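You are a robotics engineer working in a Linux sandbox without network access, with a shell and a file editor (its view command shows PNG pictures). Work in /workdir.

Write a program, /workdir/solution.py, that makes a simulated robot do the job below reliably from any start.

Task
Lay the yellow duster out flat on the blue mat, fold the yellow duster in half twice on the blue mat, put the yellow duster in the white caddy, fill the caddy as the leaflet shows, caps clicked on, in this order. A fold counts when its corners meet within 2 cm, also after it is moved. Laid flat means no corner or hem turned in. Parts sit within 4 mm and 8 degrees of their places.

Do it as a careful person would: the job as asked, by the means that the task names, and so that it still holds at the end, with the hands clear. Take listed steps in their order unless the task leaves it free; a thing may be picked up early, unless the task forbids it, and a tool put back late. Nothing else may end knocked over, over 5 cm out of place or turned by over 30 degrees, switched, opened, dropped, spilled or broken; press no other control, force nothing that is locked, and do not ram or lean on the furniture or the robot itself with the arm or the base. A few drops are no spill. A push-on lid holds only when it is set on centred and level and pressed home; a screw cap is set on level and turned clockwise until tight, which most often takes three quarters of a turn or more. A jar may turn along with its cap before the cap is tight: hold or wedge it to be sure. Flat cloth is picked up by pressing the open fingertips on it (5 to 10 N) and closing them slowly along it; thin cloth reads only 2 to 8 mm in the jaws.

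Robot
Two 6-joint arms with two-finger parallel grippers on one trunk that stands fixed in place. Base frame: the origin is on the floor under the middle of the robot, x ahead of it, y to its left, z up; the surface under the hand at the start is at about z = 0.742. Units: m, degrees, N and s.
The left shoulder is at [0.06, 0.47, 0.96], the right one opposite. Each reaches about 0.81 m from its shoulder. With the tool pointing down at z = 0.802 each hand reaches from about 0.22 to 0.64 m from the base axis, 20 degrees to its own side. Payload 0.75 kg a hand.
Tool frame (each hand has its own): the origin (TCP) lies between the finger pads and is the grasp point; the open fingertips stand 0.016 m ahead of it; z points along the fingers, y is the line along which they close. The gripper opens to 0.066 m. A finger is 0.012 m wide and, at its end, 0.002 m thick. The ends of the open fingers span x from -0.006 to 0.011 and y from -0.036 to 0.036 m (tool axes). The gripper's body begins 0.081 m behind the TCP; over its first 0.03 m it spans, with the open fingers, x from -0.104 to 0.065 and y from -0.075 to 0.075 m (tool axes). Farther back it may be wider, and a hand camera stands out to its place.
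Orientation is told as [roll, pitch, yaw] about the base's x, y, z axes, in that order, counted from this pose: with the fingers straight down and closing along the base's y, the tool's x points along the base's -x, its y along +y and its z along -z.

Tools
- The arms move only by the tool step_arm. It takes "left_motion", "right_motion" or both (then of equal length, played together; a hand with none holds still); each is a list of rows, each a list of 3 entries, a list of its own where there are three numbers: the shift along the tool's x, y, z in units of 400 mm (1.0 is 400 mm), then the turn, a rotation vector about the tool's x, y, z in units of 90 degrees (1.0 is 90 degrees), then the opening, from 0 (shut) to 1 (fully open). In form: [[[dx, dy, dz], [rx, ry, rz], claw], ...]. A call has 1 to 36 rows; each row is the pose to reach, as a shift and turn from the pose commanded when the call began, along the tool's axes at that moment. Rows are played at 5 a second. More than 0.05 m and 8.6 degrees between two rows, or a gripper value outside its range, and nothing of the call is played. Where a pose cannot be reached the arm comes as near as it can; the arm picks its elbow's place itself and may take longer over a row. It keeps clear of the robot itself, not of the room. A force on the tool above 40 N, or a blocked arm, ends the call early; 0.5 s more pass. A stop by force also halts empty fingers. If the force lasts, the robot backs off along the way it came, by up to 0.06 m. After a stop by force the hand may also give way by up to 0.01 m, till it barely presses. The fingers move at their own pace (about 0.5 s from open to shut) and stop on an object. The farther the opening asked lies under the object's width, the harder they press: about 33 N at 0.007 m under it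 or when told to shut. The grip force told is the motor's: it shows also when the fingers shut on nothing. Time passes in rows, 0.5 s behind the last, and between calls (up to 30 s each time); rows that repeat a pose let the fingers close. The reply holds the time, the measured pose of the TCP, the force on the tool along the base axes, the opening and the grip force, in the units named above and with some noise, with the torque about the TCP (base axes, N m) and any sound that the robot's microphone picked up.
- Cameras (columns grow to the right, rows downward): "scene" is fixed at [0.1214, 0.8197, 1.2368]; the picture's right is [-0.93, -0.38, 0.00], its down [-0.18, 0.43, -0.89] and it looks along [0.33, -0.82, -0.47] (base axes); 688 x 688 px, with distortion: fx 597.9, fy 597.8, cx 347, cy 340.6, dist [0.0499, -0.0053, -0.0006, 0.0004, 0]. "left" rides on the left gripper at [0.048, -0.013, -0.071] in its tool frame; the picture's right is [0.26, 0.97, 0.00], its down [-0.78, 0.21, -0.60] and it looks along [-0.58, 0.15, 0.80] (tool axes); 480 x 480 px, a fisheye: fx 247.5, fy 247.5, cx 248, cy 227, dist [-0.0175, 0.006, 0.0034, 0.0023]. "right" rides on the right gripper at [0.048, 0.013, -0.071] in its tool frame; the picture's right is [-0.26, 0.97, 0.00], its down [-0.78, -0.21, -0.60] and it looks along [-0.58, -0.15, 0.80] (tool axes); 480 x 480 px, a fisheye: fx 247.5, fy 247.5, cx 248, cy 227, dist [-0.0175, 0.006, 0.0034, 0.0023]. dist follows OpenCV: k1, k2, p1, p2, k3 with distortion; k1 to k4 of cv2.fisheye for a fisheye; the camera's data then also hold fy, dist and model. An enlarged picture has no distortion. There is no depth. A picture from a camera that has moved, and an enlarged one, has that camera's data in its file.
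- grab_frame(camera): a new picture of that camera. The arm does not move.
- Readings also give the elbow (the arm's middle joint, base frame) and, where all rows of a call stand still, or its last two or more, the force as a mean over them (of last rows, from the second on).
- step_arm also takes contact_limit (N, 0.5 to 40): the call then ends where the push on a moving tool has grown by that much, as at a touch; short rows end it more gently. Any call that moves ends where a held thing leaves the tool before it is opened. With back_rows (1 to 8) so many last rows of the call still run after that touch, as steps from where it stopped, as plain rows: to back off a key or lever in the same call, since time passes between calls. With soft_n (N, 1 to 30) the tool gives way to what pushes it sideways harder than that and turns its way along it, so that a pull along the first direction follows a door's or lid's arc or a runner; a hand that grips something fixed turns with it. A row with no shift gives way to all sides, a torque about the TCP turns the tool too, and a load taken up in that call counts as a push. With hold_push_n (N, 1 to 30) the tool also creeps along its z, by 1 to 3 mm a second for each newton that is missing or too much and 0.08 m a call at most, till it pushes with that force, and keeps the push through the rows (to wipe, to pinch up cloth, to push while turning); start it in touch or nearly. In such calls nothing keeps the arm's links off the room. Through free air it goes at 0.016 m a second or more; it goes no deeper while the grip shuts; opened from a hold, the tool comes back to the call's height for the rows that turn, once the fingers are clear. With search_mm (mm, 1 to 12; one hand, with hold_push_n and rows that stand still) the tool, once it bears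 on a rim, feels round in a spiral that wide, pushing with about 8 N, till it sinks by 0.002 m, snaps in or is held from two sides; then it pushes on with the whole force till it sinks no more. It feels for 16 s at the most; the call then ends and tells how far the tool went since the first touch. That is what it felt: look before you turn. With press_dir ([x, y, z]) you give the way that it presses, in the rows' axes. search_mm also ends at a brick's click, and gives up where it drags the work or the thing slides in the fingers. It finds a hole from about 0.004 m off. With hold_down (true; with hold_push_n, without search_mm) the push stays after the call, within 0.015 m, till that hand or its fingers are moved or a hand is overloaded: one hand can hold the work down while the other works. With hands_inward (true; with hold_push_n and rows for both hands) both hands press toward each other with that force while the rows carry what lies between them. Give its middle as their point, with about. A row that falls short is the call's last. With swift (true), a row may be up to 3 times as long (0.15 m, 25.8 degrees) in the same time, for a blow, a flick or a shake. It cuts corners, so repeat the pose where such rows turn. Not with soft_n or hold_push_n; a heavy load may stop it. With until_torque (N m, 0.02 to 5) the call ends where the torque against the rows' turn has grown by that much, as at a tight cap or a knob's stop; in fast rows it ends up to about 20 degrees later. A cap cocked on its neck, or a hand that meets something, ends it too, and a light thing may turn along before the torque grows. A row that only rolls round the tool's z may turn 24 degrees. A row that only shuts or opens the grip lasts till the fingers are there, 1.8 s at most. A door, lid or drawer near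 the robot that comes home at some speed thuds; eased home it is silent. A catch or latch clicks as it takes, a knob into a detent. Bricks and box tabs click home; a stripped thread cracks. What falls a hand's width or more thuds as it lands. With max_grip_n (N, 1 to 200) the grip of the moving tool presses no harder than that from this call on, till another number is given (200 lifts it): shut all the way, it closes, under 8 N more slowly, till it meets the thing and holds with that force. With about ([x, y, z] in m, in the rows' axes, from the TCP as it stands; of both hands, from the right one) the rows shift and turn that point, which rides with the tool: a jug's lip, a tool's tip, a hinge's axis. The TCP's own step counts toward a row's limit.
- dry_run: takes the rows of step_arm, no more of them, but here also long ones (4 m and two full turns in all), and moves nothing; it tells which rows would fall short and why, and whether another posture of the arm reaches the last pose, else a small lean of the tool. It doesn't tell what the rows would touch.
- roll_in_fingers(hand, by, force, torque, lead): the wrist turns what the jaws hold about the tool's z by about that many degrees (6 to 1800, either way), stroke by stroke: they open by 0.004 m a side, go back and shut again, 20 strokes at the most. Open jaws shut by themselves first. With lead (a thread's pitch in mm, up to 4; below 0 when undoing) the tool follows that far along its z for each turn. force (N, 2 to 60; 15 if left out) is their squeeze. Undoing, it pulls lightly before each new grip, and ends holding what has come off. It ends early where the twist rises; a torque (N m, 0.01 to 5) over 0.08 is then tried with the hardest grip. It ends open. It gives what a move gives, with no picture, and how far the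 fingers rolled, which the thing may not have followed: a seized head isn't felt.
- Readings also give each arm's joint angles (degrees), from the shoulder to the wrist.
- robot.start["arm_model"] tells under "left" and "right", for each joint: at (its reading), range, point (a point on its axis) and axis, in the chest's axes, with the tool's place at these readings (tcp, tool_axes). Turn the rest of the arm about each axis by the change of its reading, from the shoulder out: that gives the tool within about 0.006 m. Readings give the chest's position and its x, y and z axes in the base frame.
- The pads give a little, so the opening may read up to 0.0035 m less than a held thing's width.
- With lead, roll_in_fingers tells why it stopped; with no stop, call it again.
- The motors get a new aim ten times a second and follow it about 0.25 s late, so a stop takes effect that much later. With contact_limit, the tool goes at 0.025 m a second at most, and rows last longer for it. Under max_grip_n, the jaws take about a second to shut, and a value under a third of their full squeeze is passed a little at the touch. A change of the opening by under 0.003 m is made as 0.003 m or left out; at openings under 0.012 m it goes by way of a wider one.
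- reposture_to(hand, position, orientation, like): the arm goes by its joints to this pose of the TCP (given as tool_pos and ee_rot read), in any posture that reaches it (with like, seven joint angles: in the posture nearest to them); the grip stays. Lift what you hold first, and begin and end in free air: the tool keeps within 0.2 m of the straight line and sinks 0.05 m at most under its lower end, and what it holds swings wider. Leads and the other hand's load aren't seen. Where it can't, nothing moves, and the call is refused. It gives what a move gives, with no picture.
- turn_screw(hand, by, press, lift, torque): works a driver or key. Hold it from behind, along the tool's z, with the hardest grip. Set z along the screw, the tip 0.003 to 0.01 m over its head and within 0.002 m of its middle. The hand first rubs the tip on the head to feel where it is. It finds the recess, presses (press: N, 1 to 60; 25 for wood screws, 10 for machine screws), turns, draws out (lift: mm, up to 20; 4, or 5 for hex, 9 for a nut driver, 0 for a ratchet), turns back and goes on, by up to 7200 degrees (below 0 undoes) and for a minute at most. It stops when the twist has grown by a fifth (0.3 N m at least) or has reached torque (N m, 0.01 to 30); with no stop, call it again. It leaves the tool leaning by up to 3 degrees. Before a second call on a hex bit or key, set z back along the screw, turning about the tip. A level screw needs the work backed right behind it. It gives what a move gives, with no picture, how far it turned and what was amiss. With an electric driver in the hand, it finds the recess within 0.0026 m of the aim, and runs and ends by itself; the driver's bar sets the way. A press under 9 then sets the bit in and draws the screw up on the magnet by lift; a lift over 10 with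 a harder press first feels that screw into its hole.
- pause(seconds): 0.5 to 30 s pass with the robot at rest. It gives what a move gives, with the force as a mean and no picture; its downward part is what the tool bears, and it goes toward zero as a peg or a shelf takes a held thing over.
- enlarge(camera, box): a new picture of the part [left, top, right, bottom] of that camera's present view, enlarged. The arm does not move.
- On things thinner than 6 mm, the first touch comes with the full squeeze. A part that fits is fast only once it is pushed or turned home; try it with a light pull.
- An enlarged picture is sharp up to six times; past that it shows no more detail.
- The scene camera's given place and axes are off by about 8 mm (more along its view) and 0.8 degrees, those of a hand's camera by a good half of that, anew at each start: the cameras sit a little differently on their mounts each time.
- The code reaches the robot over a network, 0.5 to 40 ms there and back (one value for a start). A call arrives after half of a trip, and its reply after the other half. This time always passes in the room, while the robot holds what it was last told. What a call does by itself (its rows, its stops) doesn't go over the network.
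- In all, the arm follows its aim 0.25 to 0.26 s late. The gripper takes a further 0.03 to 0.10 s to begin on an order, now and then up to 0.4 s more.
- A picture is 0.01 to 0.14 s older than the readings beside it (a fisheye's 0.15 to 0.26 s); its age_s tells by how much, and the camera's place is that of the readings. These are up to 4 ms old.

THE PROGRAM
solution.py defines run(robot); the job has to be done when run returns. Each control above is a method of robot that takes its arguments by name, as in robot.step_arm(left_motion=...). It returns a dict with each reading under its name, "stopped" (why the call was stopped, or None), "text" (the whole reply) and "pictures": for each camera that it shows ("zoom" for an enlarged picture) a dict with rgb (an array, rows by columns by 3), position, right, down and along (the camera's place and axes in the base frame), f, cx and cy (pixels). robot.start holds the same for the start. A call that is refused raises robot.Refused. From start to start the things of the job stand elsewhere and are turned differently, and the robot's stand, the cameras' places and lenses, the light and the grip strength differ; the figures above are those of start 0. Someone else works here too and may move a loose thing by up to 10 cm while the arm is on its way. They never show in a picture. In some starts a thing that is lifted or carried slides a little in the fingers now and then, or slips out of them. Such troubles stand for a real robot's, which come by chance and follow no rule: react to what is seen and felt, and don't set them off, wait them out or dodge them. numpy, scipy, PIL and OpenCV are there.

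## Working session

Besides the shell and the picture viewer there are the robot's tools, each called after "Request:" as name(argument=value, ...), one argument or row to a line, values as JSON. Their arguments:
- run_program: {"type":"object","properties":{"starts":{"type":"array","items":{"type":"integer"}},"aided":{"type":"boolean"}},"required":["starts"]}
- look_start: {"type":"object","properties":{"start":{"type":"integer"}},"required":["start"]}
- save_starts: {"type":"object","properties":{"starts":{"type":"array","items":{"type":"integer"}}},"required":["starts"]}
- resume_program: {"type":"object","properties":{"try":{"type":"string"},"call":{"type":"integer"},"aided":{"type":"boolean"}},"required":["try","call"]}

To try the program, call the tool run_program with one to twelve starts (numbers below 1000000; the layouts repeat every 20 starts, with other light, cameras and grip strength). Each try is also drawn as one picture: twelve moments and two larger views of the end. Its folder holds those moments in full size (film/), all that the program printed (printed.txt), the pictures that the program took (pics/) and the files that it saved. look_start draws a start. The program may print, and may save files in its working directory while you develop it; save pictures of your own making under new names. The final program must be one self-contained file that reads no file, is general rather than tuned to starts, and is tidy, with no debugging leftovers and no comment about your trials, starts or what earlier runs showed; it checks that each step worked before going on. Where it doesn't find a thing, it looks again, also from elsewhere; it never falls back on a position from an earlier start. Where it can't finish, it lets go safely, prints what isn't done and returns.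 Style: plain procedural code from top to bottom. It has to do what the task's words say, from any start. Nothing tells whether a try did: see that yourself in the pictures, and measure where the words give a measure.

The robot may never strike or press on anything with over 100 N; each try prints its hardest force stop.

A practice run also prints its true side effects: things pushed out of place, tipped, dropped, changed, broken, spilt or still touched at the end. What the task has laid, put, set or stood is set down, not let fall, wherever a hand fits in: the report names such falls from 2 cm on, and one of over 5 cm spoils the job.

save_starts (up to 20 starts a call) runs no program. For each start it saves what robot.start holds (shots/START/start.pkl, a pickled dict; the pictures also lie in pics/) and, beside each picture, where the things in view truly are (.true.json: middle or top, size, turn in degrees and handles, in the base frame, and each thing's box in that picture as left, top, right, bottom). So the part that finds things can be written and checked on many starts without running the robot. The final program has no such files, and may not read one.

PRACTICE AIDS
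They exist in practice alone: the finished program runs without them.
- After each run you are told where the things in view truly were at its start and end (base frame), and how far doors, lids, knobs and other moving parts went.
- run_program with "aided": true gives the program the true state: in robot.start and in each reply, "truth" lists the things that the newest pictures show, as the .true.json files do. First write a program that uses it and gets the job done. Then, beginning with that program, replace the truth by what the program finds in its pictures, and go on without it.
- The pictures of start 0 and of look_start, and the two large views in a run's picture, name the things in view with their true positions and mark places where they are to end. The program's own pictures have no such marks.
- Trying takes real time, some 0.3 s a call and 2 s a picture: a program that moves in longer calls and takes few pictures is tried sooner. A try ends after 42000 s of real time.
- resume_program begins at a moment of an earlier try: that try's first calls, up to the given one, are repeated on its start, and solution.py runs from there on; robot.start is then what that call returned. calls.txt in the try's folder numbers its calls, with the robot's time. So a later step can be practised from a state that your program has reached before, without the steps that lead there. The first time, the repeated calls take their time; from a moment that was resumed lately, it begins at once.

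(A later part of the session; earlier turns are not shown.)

```bash
cd /workdir
python3 dev/stat15.py '04[23]_*' FLAT,FOLD1,ALIGNED,FOLD2,EVEN2,TRAY; grep -h " wall " runs/04[23]_*/dbg.txt | awk '{printf "%s/%s ", $2,$4}'; ls -ld --time-style=full-iso runs/042_start4800/dbg.txt runs/043_start5052/dbg.txt runs/043_start5115/dbg.txt
```

```text
4800 r0 3,far,6,18 | F@232 0.98 309 z4 | F 28,-1 27,0 | A 4,-3 2,-6 | F2 2,-9 -2,4 2,6 z10 =17 | E2 5,-7 4,6 5,6 z12 =17 | TY 1,-9 3,0 4,0 z10 =13 
4821 r0 9,far,6,24 | F@188 0.98 311 z11 | F 29,10 43,10 | A 3,-5 -3,-8 | F2 14,0 -6,306 -3,300 z2 =306 
4842 r0 3,margin,6,21 | F@200 0.98 310 z5 | F 21,0 26,0 | A 4,-5 2,-6 | F2 11,-3 -4,-1 5,1 z8 =16 | E2 5,-4 -3,-2 1,3 z8 =11 | TY 5,-4 -1,0 7,4 z7 =10 
4863 r0 9,margin,9,18 | F@197 0.98 311 z12 | F 33,3 29,-3 | A 4,-2 0,-7 | F2 7,-3 17,3 37,3 z13 =38 | E2 22,0 -6,0 11,6 z13 =28 | TY 18,-1 -5,2 8,0 z14 =23 
4884 r0 3,far,9,24 | F@170 0.98 312 z10 | F 25,12 47,8 | A 8,0 2,-2 
4905 r0 9,far,9,21 | F@174 0.97 304 z9 | F 24,11 58,9 | A 24,11 58,9 
4926 r0 3,margin,6,18 | F@170 0.98 313 z10 | F 24,4 29,4 | A 4,-3 2,-4 | F2 21,-2 -5,3 8,4 z8 =26 | E2 21,-2 -10,5 -4,7 z5 =31 | TY 19,1 -10,-1 3,1 z7 =29 
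4947 r0 9,margin,6,24 | F@166 0.97 311 z10 | F 26,2 27,1 | A 16,-4 1,-9 
4968 r0 3,far,6,21 | F@171 0.97 308 z13 | F 29,-1 27,-2 | A 2,-5 -3,-7 | F2 13,3 0,1 8,2 z12 =15 | E2 9,2 1,8 -2,3 z7 =13 | TY 6,-3 2,4 0,2 z9 =11 
4989 r0 9,far,9,18 | F@167 0.98 311 z10 | F 28,0 31,0 | A 4,-4 2,-8 | F2 5,2 31,5 37,-6 z7 =37 | E2 5,-2 20,10 1,-5 z6 =24 | TY 3,-4 21,0 -13,-37 z19 =52 
5010 r0 3,margin,9,24 | F@206 1.0 314 z4 | F 29,13 61,13 | A 3,0 5,-3 | F2 9,-4 2,8 11,11 z6 =16 | E2 6,-5 1,6 6,11 z4 =16 | TY 5,-5 2,0 5,3 z5 =9 
5031 r0 9,margin,9,21 | F@168 0.96 308 z10 | F 30,-3 25,-1 | A 0,-5 0,-6 | F2 38,14 21,10 21,1 z8 =40 | E2 38,14 20,10 14,-1 z4 =40 | TY 34,9 17,11 9,-22 z10 =41 
5052 r0 3,far,6,18 | F@207 0.98 312 z4 | F 58,-19 23,-14 | A 9,1 15,-8 
5073 r0 9,far,6,24 | F@166 0.98 311 z9 | F 27,1 29,0 | A 5,-2 1,-9 | F2 0,-6 3,7 9,6 z13 =19 | E2 9,0 11,8 11,8 z9 =15 | TY 5,-5 8,2 7,1 z10 =11 
5094 r0 3,margin,6,21 | F@173 0.99 313 z12 | F 27,1 31,0 | A -1,-5 -1,-5 | F2 6,-7 -4,3 3,3 z13 =16 | E2 6,-6 -9,4 -6,1 z16 =21 | TY 4,-6 -7,0 -4,-2 z14 =16 
5115 r0 9,margin,9,18 | F@296 0.99 310 z9 | F 24,-5 25,2 | A 8,-2 3,-7 | F2 28,3 24,3 53,4 z12 =53 | E2 15,3 -38,-4 -26,0 z4 =53 | TY 35,-5 -30,-9 -3,-6 z8 =65 
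5136 r0 3,far,9,24 
5157 r0 9,far,9,21 | F@245 0.98 311 z12 | F 37,2 26,-4 | A 11,-3 -1,-7 
5179 r0 3,margin,6,18 | F@175 0.99 308 z8 | F 47,5 63,8 | A 4,-4 1,-5 | F2 8,3 -6,4 8,11 z7 =17 | E2 8,5 0,8 6,12 z3 =13 | TY 5,1 -5,3 0,5 z5 =10 
5182 r0 9,margin,6,24 | F@178 0.97 305 z11 | F 30,-1 41,-3 | A 2,-5 0,-8 | F2 2,-2 13,5 4,-23 z7 =29 | E2 2,-6 16,13 1,-5 z6 =23 | TY 1,-7 15,14 4,-2 z7 =25 
5205 r0 3,far,6,21 
5232 r0 9,far,9,18 | F@241 0.97 308 z13 | F 30,8 45,3 | A 2,-3 3,-4 | F2 0,-11 12,9 22,8 z14 =32 | E2 1,-11 5,6 6,5 z11 =20 | TY 0,-9 3,2 6,2 z14 =18 
5241 r0 3,margin,9,24 | F@174 0.98 308 z12 | F 32,1 27,-1 | A 4,-2 0,-9 | F2 -2,-11 31,34 36,35 z2 =59 | E2 2,-6 28,36 7,15 z0 =49 | TY 2,-2 35,38 16,13 z4 =51 
5263 r0 9,margin,9,21 
357s]/3189 284s]/2712 326s]/2985 341s]/3074 254s]/2354 203s]/1775 305s]/2863 251s]/2375 309s]/2846 328s]/2945 346s]/3092 372s]/3067 295s]/2274 300s]/2278 288s]/2245 448s]/3260 321s]/2615 334s]/2558 320s]/2417 301s]/2369 338s]/2752 369s]/2563 345s]/2535 324s]/2227 -rw-r--r-- 1 agent agent 7789 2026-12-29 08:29:43.005370041 +0000 runs/042_start4800/dbg.txt
-rw-r--r-- 1 agent agent 6212 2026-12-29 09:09:03.196074846 +0000 runs/043_start5052/dbg.txt
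-rw-r--r-- 1 agent agent 9791 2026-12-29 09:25:28.549261499 +0000 runs/043_start5115/dbg.txt
```

```bash
cd /workdir && for s in 4884 4905 4947 5052 5157; do f=$(ls -d runs/04[23]_*$s)/dbg.txt; echo == $s; awk '/ T FLAT/{c++} c==1' $f | grep  "nip\|read\|stroked\|SIZE" | cut -c1-150; done
```

```text
== 4884
[117 180s] nip ('l', 12, -90, 0.0, 7.7, [-2.0, 3.0, -6.0]) ('r', 18, 90, 0.0023, 21.7, [-4.0, -2.0, -7.0])
[123 188s] nip ('l', 12, -90, 0.0076, 17.6, [-8.0, 1.0, -10.0])
[133 204s] SIZE1 True [181, 327]
[135 208s] read l [371.0, 143.0] [[-48.0, -8.0]] [45]
[136 208s] read r [361.0, -169.0] [[-26.0, -11.0]] [30]
[143 216s] stroked ('l', [-39.0, -11.0], [0.0, -0.0], 0, 1) ('r', [-26.0, -16.0], [-1.0, -1.0], 1, 0)
[145 218s] read l [333.0, 135.0] [[-11.0, 0.0]] [12]
[146 218s] read r [349.0, -179.0] [[-15.0, -1.0]] [17]
[154 227s] stroked ('l', [-11.0, -5.0], [2.0, 0.0], 0, 0) ('r', [-15.0, -6.0], [1.0, -0.0], 2, 0)
[156 228s] read l [321.0, 122.0] [[1.0, 13.0]] []
[157 228s] read r [348.0, -179.0] [[-14.0, -1.0]] [17]
[163 235s] stroked ('l', [2.0, 7.0], [1.0, -1.0], 0, 1) ('r', [-14.0, -6.0], [-0.0, -0.0], 0, 1)
[165 236s] read l [322.0, 136.0] [] []
[166 236s] read r [343.0, -180.0] [[-9.0, -0.0]] [10]
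[171 242s] stroked ('r', [-9.0, -5.0], [-1.0, -1.0], 2, 2)
[173 244s] read r [342.0, -180.0] [[-8.0, -0.0]] [10]
[178 249s] stroked ('r', [-8.0, -5.0], [0.0, -1.0], 1, 2)
[180 251s] read r [342.0, -180.0] [[-7.0, 0.0]] [10]
[183 254s] SIZEA False [165, 322]
== 4905
[111 183s] nip ('l', 18, -91, 0.0052, 16.3, [-2.0, 0.0, -5.0]) ('r', 18, 89, 0.0023, 17.6, [-3.0, -2.0, -7.0])
[119 196s] SIZE1 True [181, 323]
[122 200s] read r [338.0, -71.0] [[-27.0, -12.0]] [28]
[125 203s] SIZEA False [181, 323]
== 4947
[112 177s] nip ('l', 18, -90, 0.0, 3.8, [-3.0, -2.0, -5.0]) ('r', 18, 90, 0.0022, 23.2, [-2.0, -3.0, -6.0])
[118 186s] nip ('l', 18, -90, 0.0022, 22.6, [-5.0, 4.0, -10.0])
[128 201s] SIZE1 True [182, 320]
[130 205s] read l [336.0, 138.0] [[-28.0, -1.0]] [28]
[131 205s] read r [351.0, -176.0] [[-28.0, -3.0]] [28]
[138 213s] stroked ('l', [-28.0, -6.0], [1.0, 1.0], 0, 0) ('r', [-28.0, -8.0], [0.0, 0.0], 2, -1)
[140 215s] read l [310.0, 129.0] [[-3.0, 9.0]] [5]
[141 215s] read r [350.0, -180.0] [[-28.0, 2.0]] [27]
[147 223s] stroked ('r', [-27.0, -3.0], [-0.0, -1.0], 1, 1)
[149 224s] read r [346.0, -182.0] [[-24.0, 3.0]] [25]
[155 231s] stroked ('r', [-23.0, -2.0], [1.0, 1.0], 0, 1)
[157 233s] read r [338.0, -182.0] [[-17.0, 3.0]] [17]
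[163 239s] stroked ('r', [-15.0, -2.0], [-1.0, -0.0], 0, 1)
[165 241s] read r [337.0, -182.0] [[-16.0, 4.0]] [17]
[170 247s] stroked ('r', [-15.0, -1.0], [-2.0, 0.0], 1, 2)
[172 248s] read r [338.0, -183.0] [[-17.0, 4.0]] [17]
[175 251s] SIZEA False [169, 324]
== 5052
[134 220s] nip ('l', 18, -89, 0.0023, 20.7, [-4.0, 1.0, -4.0]) ('r', 18, 91, 0.0, 4.5, [-3.0, -2.0, -7.0])
[140 228s] nip ('r', 18, 91, 0.0023, 21.4, [-1.0, -6.0, -11.0])
[150 243s] SIZE1 True [190, 327]
[152 247s] read l [347.0, 237.0] [[-23.0, 13.0]] [29]
[153 247s] read r [350.0, -79.0] [[-54.0, 20.0]] []
[160 256s] stroked ('l', [-23.0, 8.0], [-1.0, 0.0], -1, 1) ('r', [-39.0, 11.0], [-0.0, -0.0], -1, 0)
[162 257s] read l [342.0, 238.0] [[-18.0, 12.0]] [26]
[163 257s] read r [319.0, -67.0] [[-22.0, 7.0]] [29]
[169 264s] stroked ('l', [-18.0, 7.0], [0.0, 0.0], 0, 0) ('r', [-23.0, 3.0], [1.0, -0.0], -1, 0)
[171 266s] read l [342.0, 240.0] [[-17.0, 9.0]] [24]
[172 266s] read r [305.0, -65.0] [[-7.0, 6.0]] [16]
[178 274s] stroked ('l', [-17.0, 5.0], [-0.0, 1.0], 0, 1) ('r', [-8.0, 1.0], [-1.0, 0.0], -1, 0)
[180 275s] read l [340.0, 241.0] [[-16.0, 8.0]] [23]
[181 275s] read r [301.0, -64.0] [] [13]
[187 282s] stroked ('l', [-16.0, 4.0], [0.0, 0.0], 1, 1)
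[189 284s] read l [340.0, 249.0] [[-15.0, 0.0]] [22]
[195 291s] stroked ('l', [-16.0, -4.0], [-1.0, -0.0], 0, 0)
[197 293s] read l [339.0, 243.0] [[-14.0, 6.0]] [21]
[200 295s] SIZEA False [170, 319]
== 5157
[143 253s] nip ('l', 18, -90, 0.0, 10.9, [-3.0, 3.0, -8.0]) ('r', 18, 90, 0.0019, 19.1, [-7.0, -0.0, -5.0])
[149 262s] nip ('l', 18, -90, 0.0025, 19.0, [-5.0, 6.0, -12.0])
[159 277s] SIZE1 True [180, 320]
[161 281s] read l [353.0, 90.0] [[-30.0, 1.0]] [29]
[162 281s] read r [369.0, -221.0] [[-36.0, -5.0]] [30]
[170 291s] stroked ('l', [-30.0, -4.0], [1.0, -1.0], 0, 1) ('r', [-36.0, -10.0], [0.0, -0.0], 1, 1)
[172 292s] read l [323.0, 80.0] [[0.0, 12.0]] [6]
[173 292s] read r [369.0, -226.0] [[-35.0, 0.0]] [30]
[180 301s] stroked ('l', [1.0, 6.0], [-0.0, -2.0], 0, 1) ('r', [-36.0, -5.0], [0.0, 0.0], 1, 0)
[182 303s] read l [327.0, 92.0] [] [7]
[183 303s] read r [362.0, -220.0] [[-30.0, -5.0]] [24]
[191 313s] stroked ('l', [-4.0, -6.0], [5.0, 2.0], 1, 0) ('r', [-30.0, -10.0], [-1.0, -0.0], 0, 0)
[193 315s] read l [319.0, 80.0] [[4.0, 12.0]] []
[194 315s] read r [344.0, -229.0] [[-12.0, 3.0]] [7]
[200 322s] stroked ('l', [4.0, 6.0], [-0.0, 1.0], 0, 0) ('r', [-12.0, -2.0], [-0.0, -0.0], 3, 2)
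[202 323s] read l [322.0, 93.0] [] []
[203 323s] read r [344.0, -228.0] [[-11.0, 2.0]] [7]
[208 329s] stroked ('r', [-11.0, -3.0], [0.0, 1.0], 1, 0)
[210 331s] read r [345.0, -229.0] [[-12.0, 3.0]] [7]
[213 334s] SIZEA False [162, 325]
```

```bash
cd /workdir && ls && wc -l src/*.py && ls runs | tail -30 && cat dev/e16.py
```

```text
build.py
dev
mont.py
peeks.py
pics
runs
shots
snaps.py
solution.py
src
start0
v
    30 src/a_head.py
   162 src/b_kin.py
   201 src/c_motion.py
   143 src/d_camera.py
   149 src/e_calib.py
   101 src/f_clear.py
   216 src/g_clothsee.py
   278 src/h_clothdo.py
   182 src/i_unfold.py
   284 src/j_fold.py
   278 src/k_partsee.py
   481 src/l_partdo.py
  2505 total
041_start4686
041_start4708
041_start4729
041_start4752
041_start4774
041_start4797
042_start4800
042_start4821
042_start4842
042_start4863
042_start4884
042_start4905
042_start4926
042_start4947
042_start4968
042_start4989
042_start5010
042_start5031
043_start5052
043_start5073
043_start5094
043_start5115
043_start5136
043_start5157
043_start5179
043_start5182
043_start5205
043_start5232
043_start5241
043_start5263
def one_round(cloth, toward, r):
    cloth = lay_flat(cloth, toward); checkpoint('flat%d' % r); tcloth('FLAT')
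    C = true_corners(); o = np.argsort(C[:, 0])
    T = sorted(o[:2], key=lambda i: -C[i, 1]); B = sorted(o[2:], key=lambda i: -C[i, 1])
    dbg('ORDER', [int(i) for i in (T[1], B[1], B[0], T[0])])
    sizes = lambda c: [round(x * 1000) for x in extent(c)]
    ok = first_fold(cloth); cloth = find_cloth(work_centre()); tcloth('FOLD1'); dbg('SIZE1', ok, sizes(cloth)); snap(cloth, (), 'fold1')
    if not ok or not 170 < sizes(cloth)[0] < 205 or sizes(cloth)[1] > 340: return cloth, direction(180)
    hem = even_out(cloth)
    cloth = find_cloth(work_centre()); tcloth('ALIGNED'); dbg('SIZEA', hem is not None, sizes(cloth)); checkpoint('al%d' % r)
    if hem is None: snap(cloth, (), 'uneven'); return cloth, direction(180)
    ok = second_fold(cloth, hem); cloth = find_cloth(work_centre()); tcloth('FOLD2'); dbg('SIZE2', ok, sizes(cloth)); checkpoint('f2%d' % r)
    snap(cloth, (), 'fold2')
    if not ok or cloth['share'] > 0.35 or max(sizes(cloth)) > 195: return cloth, direction(135)
    ok = square_up(cloth)
    cloth = find_cloth(cloth['centre']); tcloth('EVEN2'); dbg('SIZEE', ok, sizes(cloth)); checkpoint('ev%d' % r); snap(cloth, (), 'even2')
    for attempt in range(3):
        ok = put_away(cloth, V['depth'] + 0.006 * attempt); dbg('PUT', ok)
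        cloth = find_cloth(S['caddy'][:2] if ok else cloth['centre'], 0.2)
        if ok: break
    tcloth('TRAY'); dbg('SIZET', ok, sizes(cloth), ((cloth['box'].mean(0) - S['caddy'][:2]) * 1000).round()); snap(cloth, (), 'tray'); checkpoint('tray%d' % r)
    if ok and max(sizes(cloth)) < 195: dbg('MEETS', packet_meets(cloth))
    return cloth, direction(135)

def body(robot):
    k = start_no() // 20 % 12
    V.update(steps=10, open=0.032, skim=0.004, taut=0.004, peek=0)
    begin(robot); views = calibrate(); heap = describe_cloth(views); true_parts()
    cloth, toward = find_cloth(heap['centre']), unit([1, -0.35])
    V.update(c_off=[0.003, 0.009][k % 2], reveal=['far', 'margin'][k // 2 % 2], bare=[0.006, 0.009][k // 3 % 2], n_gap=0.001, depth=[0.018, 0.024, 0.021][k % 3], over=0.004)
    dbg('ROUND', 0, {n: V[n] for n in ('c_off', 'reveal', 'bare', 'depth')})
    one_round(cloth, toward, 0)
```

```bash
cd /workdir && cat src/j_fold.py
```

```text
# ---------------------------------------------------------------- folding the duster and putting it away

LAYING = ((0.06, 1.04), (0.36, 0.82), (0.6, 0.5), (0.82, 0.24), (1, 0))      # share of the way, and of the hanging length that is still aloft


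def tipped(R, toward, by):
    """Tool axes swung so that the fingers point more toward a direction of the plan."""
    return rotvec(np.radians(by) * np.cross(at_height(toward, 0), UP)) @ R


def pointing(hand, xy, height, R, toward, wish):
    """A pose with the shut fingertips at xy, swung toward a direction as nearly by the wished angle, and sideways as little, as reach and room allow."""
    room, side = obstacles(), direction(angle_of(toward) + 90)
    swings = [(by, aside) for by in np.arange(-50, 51, 2.5) for aside in np.arange(-40, 41, 2.5)]
    for by, aside in sorted(swings, key=lambda swing: (swing[0] - wish) ** 2 + 2 * swing[1] ** 2):
        goal = tips_at(xy, MAT_Z + height, tipped(tipped(R, side, aside), toward, by), 0.0)
        if reachable(hand, *goal[:2], 0.004):
            body = fine_balls(*goal[:2], 0.012)
            if gap(body, room) > 0.005 and (body[:, 2] - body[:, 3])[body[:, 3] > 0].min() > MAT_Z + 0.004:
                return goal
    dbg('unreached', hand, np.round(xy, 3), height)  #DBG
    return holding(hand, xy, height, yaw_of(R))


def far_hand():
    """The hand that takes the far side of the strip for the second fold."""
    return "right" if S["mat"][1] < 0.035 else "left"


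def fold_over(start, end, heading, slack, length):
    """Lift the held line, so that the cloth falls in half, and lay it down along a way: gently at first, lest a hem turn under."""
    (left, _), (right, _) = grip_of("left"), grip_of("right")
    middle, back, half = (left + right) / 2, unit(start - end), (norm(left - right) - slack) / 2 * direction(heading)
    axes = {h: turn_z(wrap(heading - angle_of(left - right))) @ S["aim"][h][1] for h in HANDS}
    marks = [(middle, 0.1)] + [(xy, length + 0.022) for xy in (middle, (middle + start) / 2, start)]
    marks += [(start + t * (end - start), max(0.02, share * length)) for t, share in LAYING]
    inner = min(HANDS, key=lambda h: SIDE[h] * half[0])
    for _ in range(4):
        ways = {h: [pointing(h, xy + SIDE[h] * half, height, axes[h], back, 5) for xy, height in marks] for h in HANDS}
        if way_gap(ways) > 0.012:
            break
        axes[inner] = tipped(axes[inner], -SIDE[inner] * half, 4)
    move({h: way[:4] for h, way in ways.items()}, step=0.03, hold=2)
    peek('left', 'hang', 0.14)  #DBG
    if not still_held():
        return False
    move({h: way[4:] for h, way in ways.items()}, step=0.025, hold=1)
    peek('left', 'down', 0.14)  #DBG
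    let_go(HANDS)
    return True


def first_fold(cloth):
    """Lift the duster by the middles of its sides and lay it down away from the robot, the lower half a little longer."""
    near, far = by_nearness(cloth["corners"])
    middles = {h: far[h] + (near[h] - far[h]) * 9 / 16 for h in HANDS}
    across = unit(middles["left"] - middles["right"])
    middles = {h: edge_at(cloth, middles[h], -SIDE[h] * across) for h in HANDS}
    found = pair_poses({h: pinch_options(h, middles[h] - SIDE[h] * 0.013 * across, angle_of(across), 0.044, 20, -SIDE[h] * 90) for h in HANDS})
    snap(cloth, found and found[1], 'flat')  #DBG
    if not found or not pinch(found[1]):
        return False
    end = np.array([max(S["mat"][0] - MAT_HALF[0] + 0.025, 0.305) + 0.155, S["mat"][1] + np.clip(SIDE[far_hand()] * 0.06 - S["mat"][1], -0.03, 0.04)])
    return fold_over(end - [0.22, 0], end, 90, 0.002, 0.157)


def loose_corner(cloth, side):
    """The near corner, on a side, of the rectangle round the folded duster, and the two outward directions there."""
    near, far = by_nearness(cloth["box"])
    return near[side], np.array([unit(near[side] - far[side]), unit(near[side] - near[OTHER[side]])])


def extent(cloth):
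    """The depth and the width of the rectangle round the duster."""
    near, far = by_nearness(cloth["box"])
    return norm(far["left"] - near["left"]), norm(near["left"] - near["right"])


def read_corner(hand, corner, sides, layers):
    """Look at the loose corners from close by.

    Returns that of the uppermost layer or None, those that stand out under it, and how far each layer stands out at the near side."""
    view = look(hand, box_round(corner - 0.016 * sides.sum(0), 0.055))
    at = at_height(corner, ground_at(corner - 0.03 * sides.sum(0)) + layers * LAYER + 0.002)
    top = top_corner(view, at, sides)
    DEV['log'][-1]['view'].update(tag='ply%d' % layers, at=at, sides=sides, top=top, lower=[])  #DBG
    if top is None:
        return None, [], []
    lower = [point for point in outer_corners(view, at - layers * LAYER / 2 * UP, sides) if norm(point - top) > 0.007]
    edges = [point @ sides[0] for point, _ in edges_at(view, at_height(top - 0.024 * sides[1], at[2]), sides[0])]
    DEV['log'][-1]['view'].update(lower=lower)  #DBG
    dbg('read', hand[0], (top * 1000).round().tolist(), [((p - top) * 1000).round().tolist() for p in lower], [round((e - edges[0]) * 1000) for e in edges[1:]])  #DBG
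    return top, sorted(lower, key=lambda point: -point @ sides[0]), [edge - edges[0] for edge in edges[1:]]


def go_over_corners(corners):
    """Take hands over loose corners, from where they see them and can stroke them. Returns their poses, or None."""
    inward = {hand: -unit(sides.sum(0)) for hand, (_, sides) in corners.items()}
    found = pair_poses({h: corner_options(h, corners[h][0], inward[h], 0.026, STROKING, 3, angle_of(inward[h]), [0.03 * inward[h]]) for h in corners})
    hovers = found and {hand: raised((*goal[:2], JAW), 0.06) for hand, goal in found[1].items()}
    if hovers:
        travel({hand: hovers.get(hand, rest_pose(hand)) for hand in HANDS}, hold=1)
    return hovers


def stroke_from(hovers, spots, slides, layers):
    """Go down from where the hands hover, stroke the duster from spots on by so much, and go back."""
    goals = {}
    for hand, spot in spots.items():
        p, R, _ = hovers[hand]
        goals[hand] = tips_at(spot, (p + R @ TIP)[2] - 0.06 + layers * LAYER, R, STROKING)
    move({hand: [raised(goal, 0.04), raised(goal, 0.012)] for hand, goal in goals.items()}, step=0.025)
    stroke(goals, slides)
    move({hand: [goal, hovers[hand]] for hand, goal in lifted_off(goals, 0.03).items()}, step=0.025, hold=1)


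def even_out(cloth):
    """Stroke the corners of the strip's upper layer onto those of the lower one. Returns the middle between them, or None."""
    corners = {hand: loose_corner(cloth, hand) for hand in HANDS}
    hovers, below, open_hands = go_over_corners(corners), {}, list(HANDS)
    for attempt in range(6 if hovers else 0):
        spots, slides = {}, {}
        for hand in list(open_hands):
            corner, sides = corners[hand]
            top, lower, _ = read_corner(hand, corner, sides, 2)
            if attempt == 0 and lower:
                below[hand] = lower[0]
            if top is not None and hand in below:
                slide = below[hand] + [0, -0.005] - top
                if norm(slide) < 0.0045 + 0.0007 * attempt:
                    open_hands.remove(hand)
                else:
                    spots[hand], slides[hand] = top - (0.016, 0.016, 0.026)[attempt % 3] * sides.sum(0), at_most(slide, 0.04)
        tcloth('even%d' % attempt)  #DBG
        if not open_hands:
            return (below["left"] + below["right"]) / 2
        if len(below) < 2 or attempt == 5:
            break
        if spots:
            stroke_from(hovers, spots, slides, 2)
    return None


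def hem_at(view, near, inward):
    """Where the duster begins, on the line through a point, and how far its lower layer lies bare there."""
    line = near + np.arange(-0.03, 0.03, 0.0005)[:, None] * inward
    seen = sample(cloth_mask(view).astype(np.float32), project(view, np.c_[line, np.full(len(line), MAT_Z + 0.001)])[None])[0]
    hem = line[np.argmax(seen > 0.5)]
    edges = edges_at(view, at_height(hem + 0.005 * inward, MAT_Z + 0.004), -inward)
    DEV['log'][-1]['view'].update(tag='hem', at=at_height(hem, MAT_Z), sides=np.array([-inward, direction(angle_of(inward) + 90)]), top=edges[0][0] if edges else None, lower=[hem])  #DBG
    return hem, max(0.0, (edges[0][0] - hem) @ inward) if edges else 0.0


def second_fold(cloth, hem):
    """Lift the strip by its middle and lay it down toward the caddy.

    At the open side a margin of the lower hem is laid bare: the fingertips pinch that, and the pads take the upper hem with it."""
    far, outer, inner = by_nearness(cloth["corners"])[1], far_hand(), OTHER[far_hand()]
    inward = -loose_corner(cloth, "left")[1][0]
    hem, crease = edge_at(cloth, hem, inward), edge_at(cloth, (far["left"] + far["right"]) / 2 + [0, V['c_off']], -inward)

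    def poses(inset):
        leaning = [option for option in pinch_options(inner, hem + inset * inward, angle_of(inward), 0.044, 20, angle_of(inward))
                   if -option[1][1][2, 2] < np.cos(np.radians(26))]
        found = pair_poses({inner: leaning, outer: pinch_options(outer, crease - 0.003 * inward, angle_of(inward), 0.044, 20, angle_of(inward))})
        return found and found[1]

    goals, inset = poses(0.01), 0.01
    snap(cloth, goals, 'strip')  #DBG
    if not goals:
        return False
    travel({inner: raised(goals[inner], 0.05), outer: raised(slid(goals[outer], [0.01, SIDE[outer] * 0.17]), 0.13)}, hold=1)
    for attempt in range(4):
        hem, bare = hem_at(look(inner, box_round(hem + 0.01 * inward, 0.045)), hem, inward)
        dbg('hem', hem.round(4), crease.round(4), 'bare', round(bare * 1000))  #DBG
        inset = max(0.009, bare - V['n_gap'])
        goals = poses(inset) or goals
        if bare > V['bare'] or attempt == 3:
            break
        pushing = {inner: raised(slid(goals[inner], (bare + 0.017 - inset) * inward), 2 * LAYER)}
        approach(pushing)
        stroke(pushing, {inner: (V['bare'] + 0.004 - bare) * inward})
        move({inner: [lifted_off(pushing, 0.02)[inner], raised(goals[inner], 0.05)]}, step=0.025, hold=1)
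    move({outer: [raised(slid(goals[outer], [0.01, SIDE[outer] * 0.06]), 0.06), raised(goals[outer], 0.05)]})
    if not pinch(goals, force=7):
        return False
    peek(inner, 'lifted', 0.059)  #DBG
    x = (grip_of("left")[0] + grip_of("right")[0])[0] / 2
    end = np.array([x, max(S["mat"][1] - MAT_HALF[1] + 0.035, -0.1) if outer == "right" else 0.0])
    reach = np.sqrt(0.72 ** 2 - (grip_of("right")[0][0] - S["shoulder"]["right"][0]) ** 2) + S["shoulder"]["right"][1]
    return fold_over(np.array([x, min(end[1] + 0.23, reach)]), end, 90 + SIDE[inner] * 90, -0.003, 0.137)


def square_up(cloth):
    """Stroke the upper half of the folded duster onto the lower one, which is uncovered first. Tells whether the corners then meet."""
    corner, sides = loose_corner(cloth, "left")
    hovers, bottom, pulls = go_over_corners({"left": (corner, sides)}), None, 0
    for attempt in range(7 if hovers else 0):
        top, lower, margins = read_corner("left", corner, sides, 4)
        tcloth('sq%d' % attempt)  #DBG
        if top is None:
            return False
        if bottom is None and lower and (len(margins) > 1 or pulls > 2):
            bottom = lower[0]
        if bottom is None and pulls > 2:
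            return False
        if bottom is None:
            hem, pulls = top + max(margins + [0.0]) * sides[0] - 0.018 * sides[1], pulls + 1
            spot = hem - 0.153 * sides[0] if V['reveal'] == 'far' else hem - 0.008 * sides[0]
            dbg('REVEAL', V['reveal'])  #DBG
            stroke_from(hovers, {"left": spot}, {"left": -0.013 * sides[0]}, 4)
            continue
        slide = bottom + V['over'] * sides[1] - top
        if norm(slide) < 0.004 + 0.0007 * attempt:
            return True
        stroke_from(hovers, {"left": top - 0.016 * sides.sum(0)}, {"left": at_most(slide, 0.04)}, 4)
    return False


def sweep_axes(hand, points, inward):
    """The most upright tool axes, closing along inward, that reach all the points; or None."""
    for skew in (0, 7.5, 15, 22.5):
        heading = bearing(hand, points[0]) + wrap(angle_of(inward) + 90 - bearing(hand, points[0]), 180)
        heading += skew * np.sign(wrap(bearing(hand, points[0]) - heading))
        tilt = least_tilt(hand, points, heading, 45, 0.006, 7.5) or least_tilt(hand, points, heading, 45, 0.006)
        if tilt is not None:
            return facing(heading, tilt)
    return None


def sweep_up(hand, edge, inward, R, depth):
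    """Pin all four layers with one fingertip, and with the other sweep their edge up against it. Tells whether they are held."""
    pin, thick = edge + depth * inward, 4 * LAYER
    along = R[:2, 1] * np.sign(R[:2, 1] @ inward)

    def bearing_pose(opening):
        roll = np.degrees(np.arcsin(thick / max(opening, 3.5 * thick)))
        height = ground_at(edge) + 0.0055 * np.sqrt(1 - R[2, 2] ** 2) - 0.001 + min(thick, opening / 3.5) / 2
        return tips_at(pin - along * max(opening, 0.006) / 2, height, tipped(R, along, roll), opening)

    first = bearing_pose(depth + 0.008)
    approach({hand: first})
    if not press_down({hand: first}, 8):
        return False
    follow({hand: [pressed(hand, bearing_pose(opening), 8) for opening in np.linspace(first[2], 0.006, 7)[1:]]}, max_grip_n=CLOTH_GRIP)
    set_jaws({hand: 0.0}, hold=1, max_grip_n=CLOTH_GRIP)
    move({hand: tips_at(pin + 0.004 * inward, MAT_Z + 0.03, R, 0.0)}, step=0.015, hold=1)
    peek(hand, 'swept')  #DBG
    return has_cloth(hand)


def put_away(cloth, depth):
    """Take the folded duster up by its right side and draw it over the caddy's wall into the tray."""
    near, far = by_nearness(cloth["box"])
    centre, inward = cloth["box"].mean(0), unit(near["left"] - near["right"])
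    edge = edge_at(cloth, centre, inward)
    pin, R = edge + depth * inward, sweep_axes("right", [at_height(edge + 0.01 * inward, MAT_Z + z) for z in (0.01, 0.05)], inward)
    snap(cloth, [edge], 'packet')  #DBG
    if R is None or not sweep_up("right", edge, inward, R, depth):
        let_go(["right"])
        return False
    back = direction(S["caddy"][2] + 90)
    R, last = turn_z(wrap(angle_of(back) - angle_of(inward))) @ R, S["caddy"][:2] + ((pin - centre) @ inward - 0.004) * back
    marks = [(pin - 0.04 * inward, 0.05), (last + 0.17 * back, 0.07), (last + 0.07 * back, 0.07), (last + 0.012 * back, 0.045), (last, 0.02)]
    way = [pointing("right", xy, height, R, back, 0) for xy, height in marks if (pin - xy) @ back > 0.03]
    move({"right": way}, step=0.02)
    peek('right', 'in', 0.14)  #DBG
    held = has_cloth("right")
    let_go(["right"], 0.03)
    return held


def packet_meets(cloth):
    """Look at the loose corners in the tray from outside them. Tells whether they still meet."""
    corner, sides = loose_corner(cloth, "left")
    for heading in (-45, -30, -15, 0):
        goal = tips_at(corner - 0.012 * sides.sum(0), FLOOR_Z + 0.085, facing(heading), JAW)
        if reachable("right", *goal[:2]):
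            break
    travel({"right": goal, "left": rest_pose("left")}, hold=1)
    top, lower, margins = read_corner("right", corner, sides, 4)
    return top is not None and all(norm(point - top) < 0.018 for point in lower)
```

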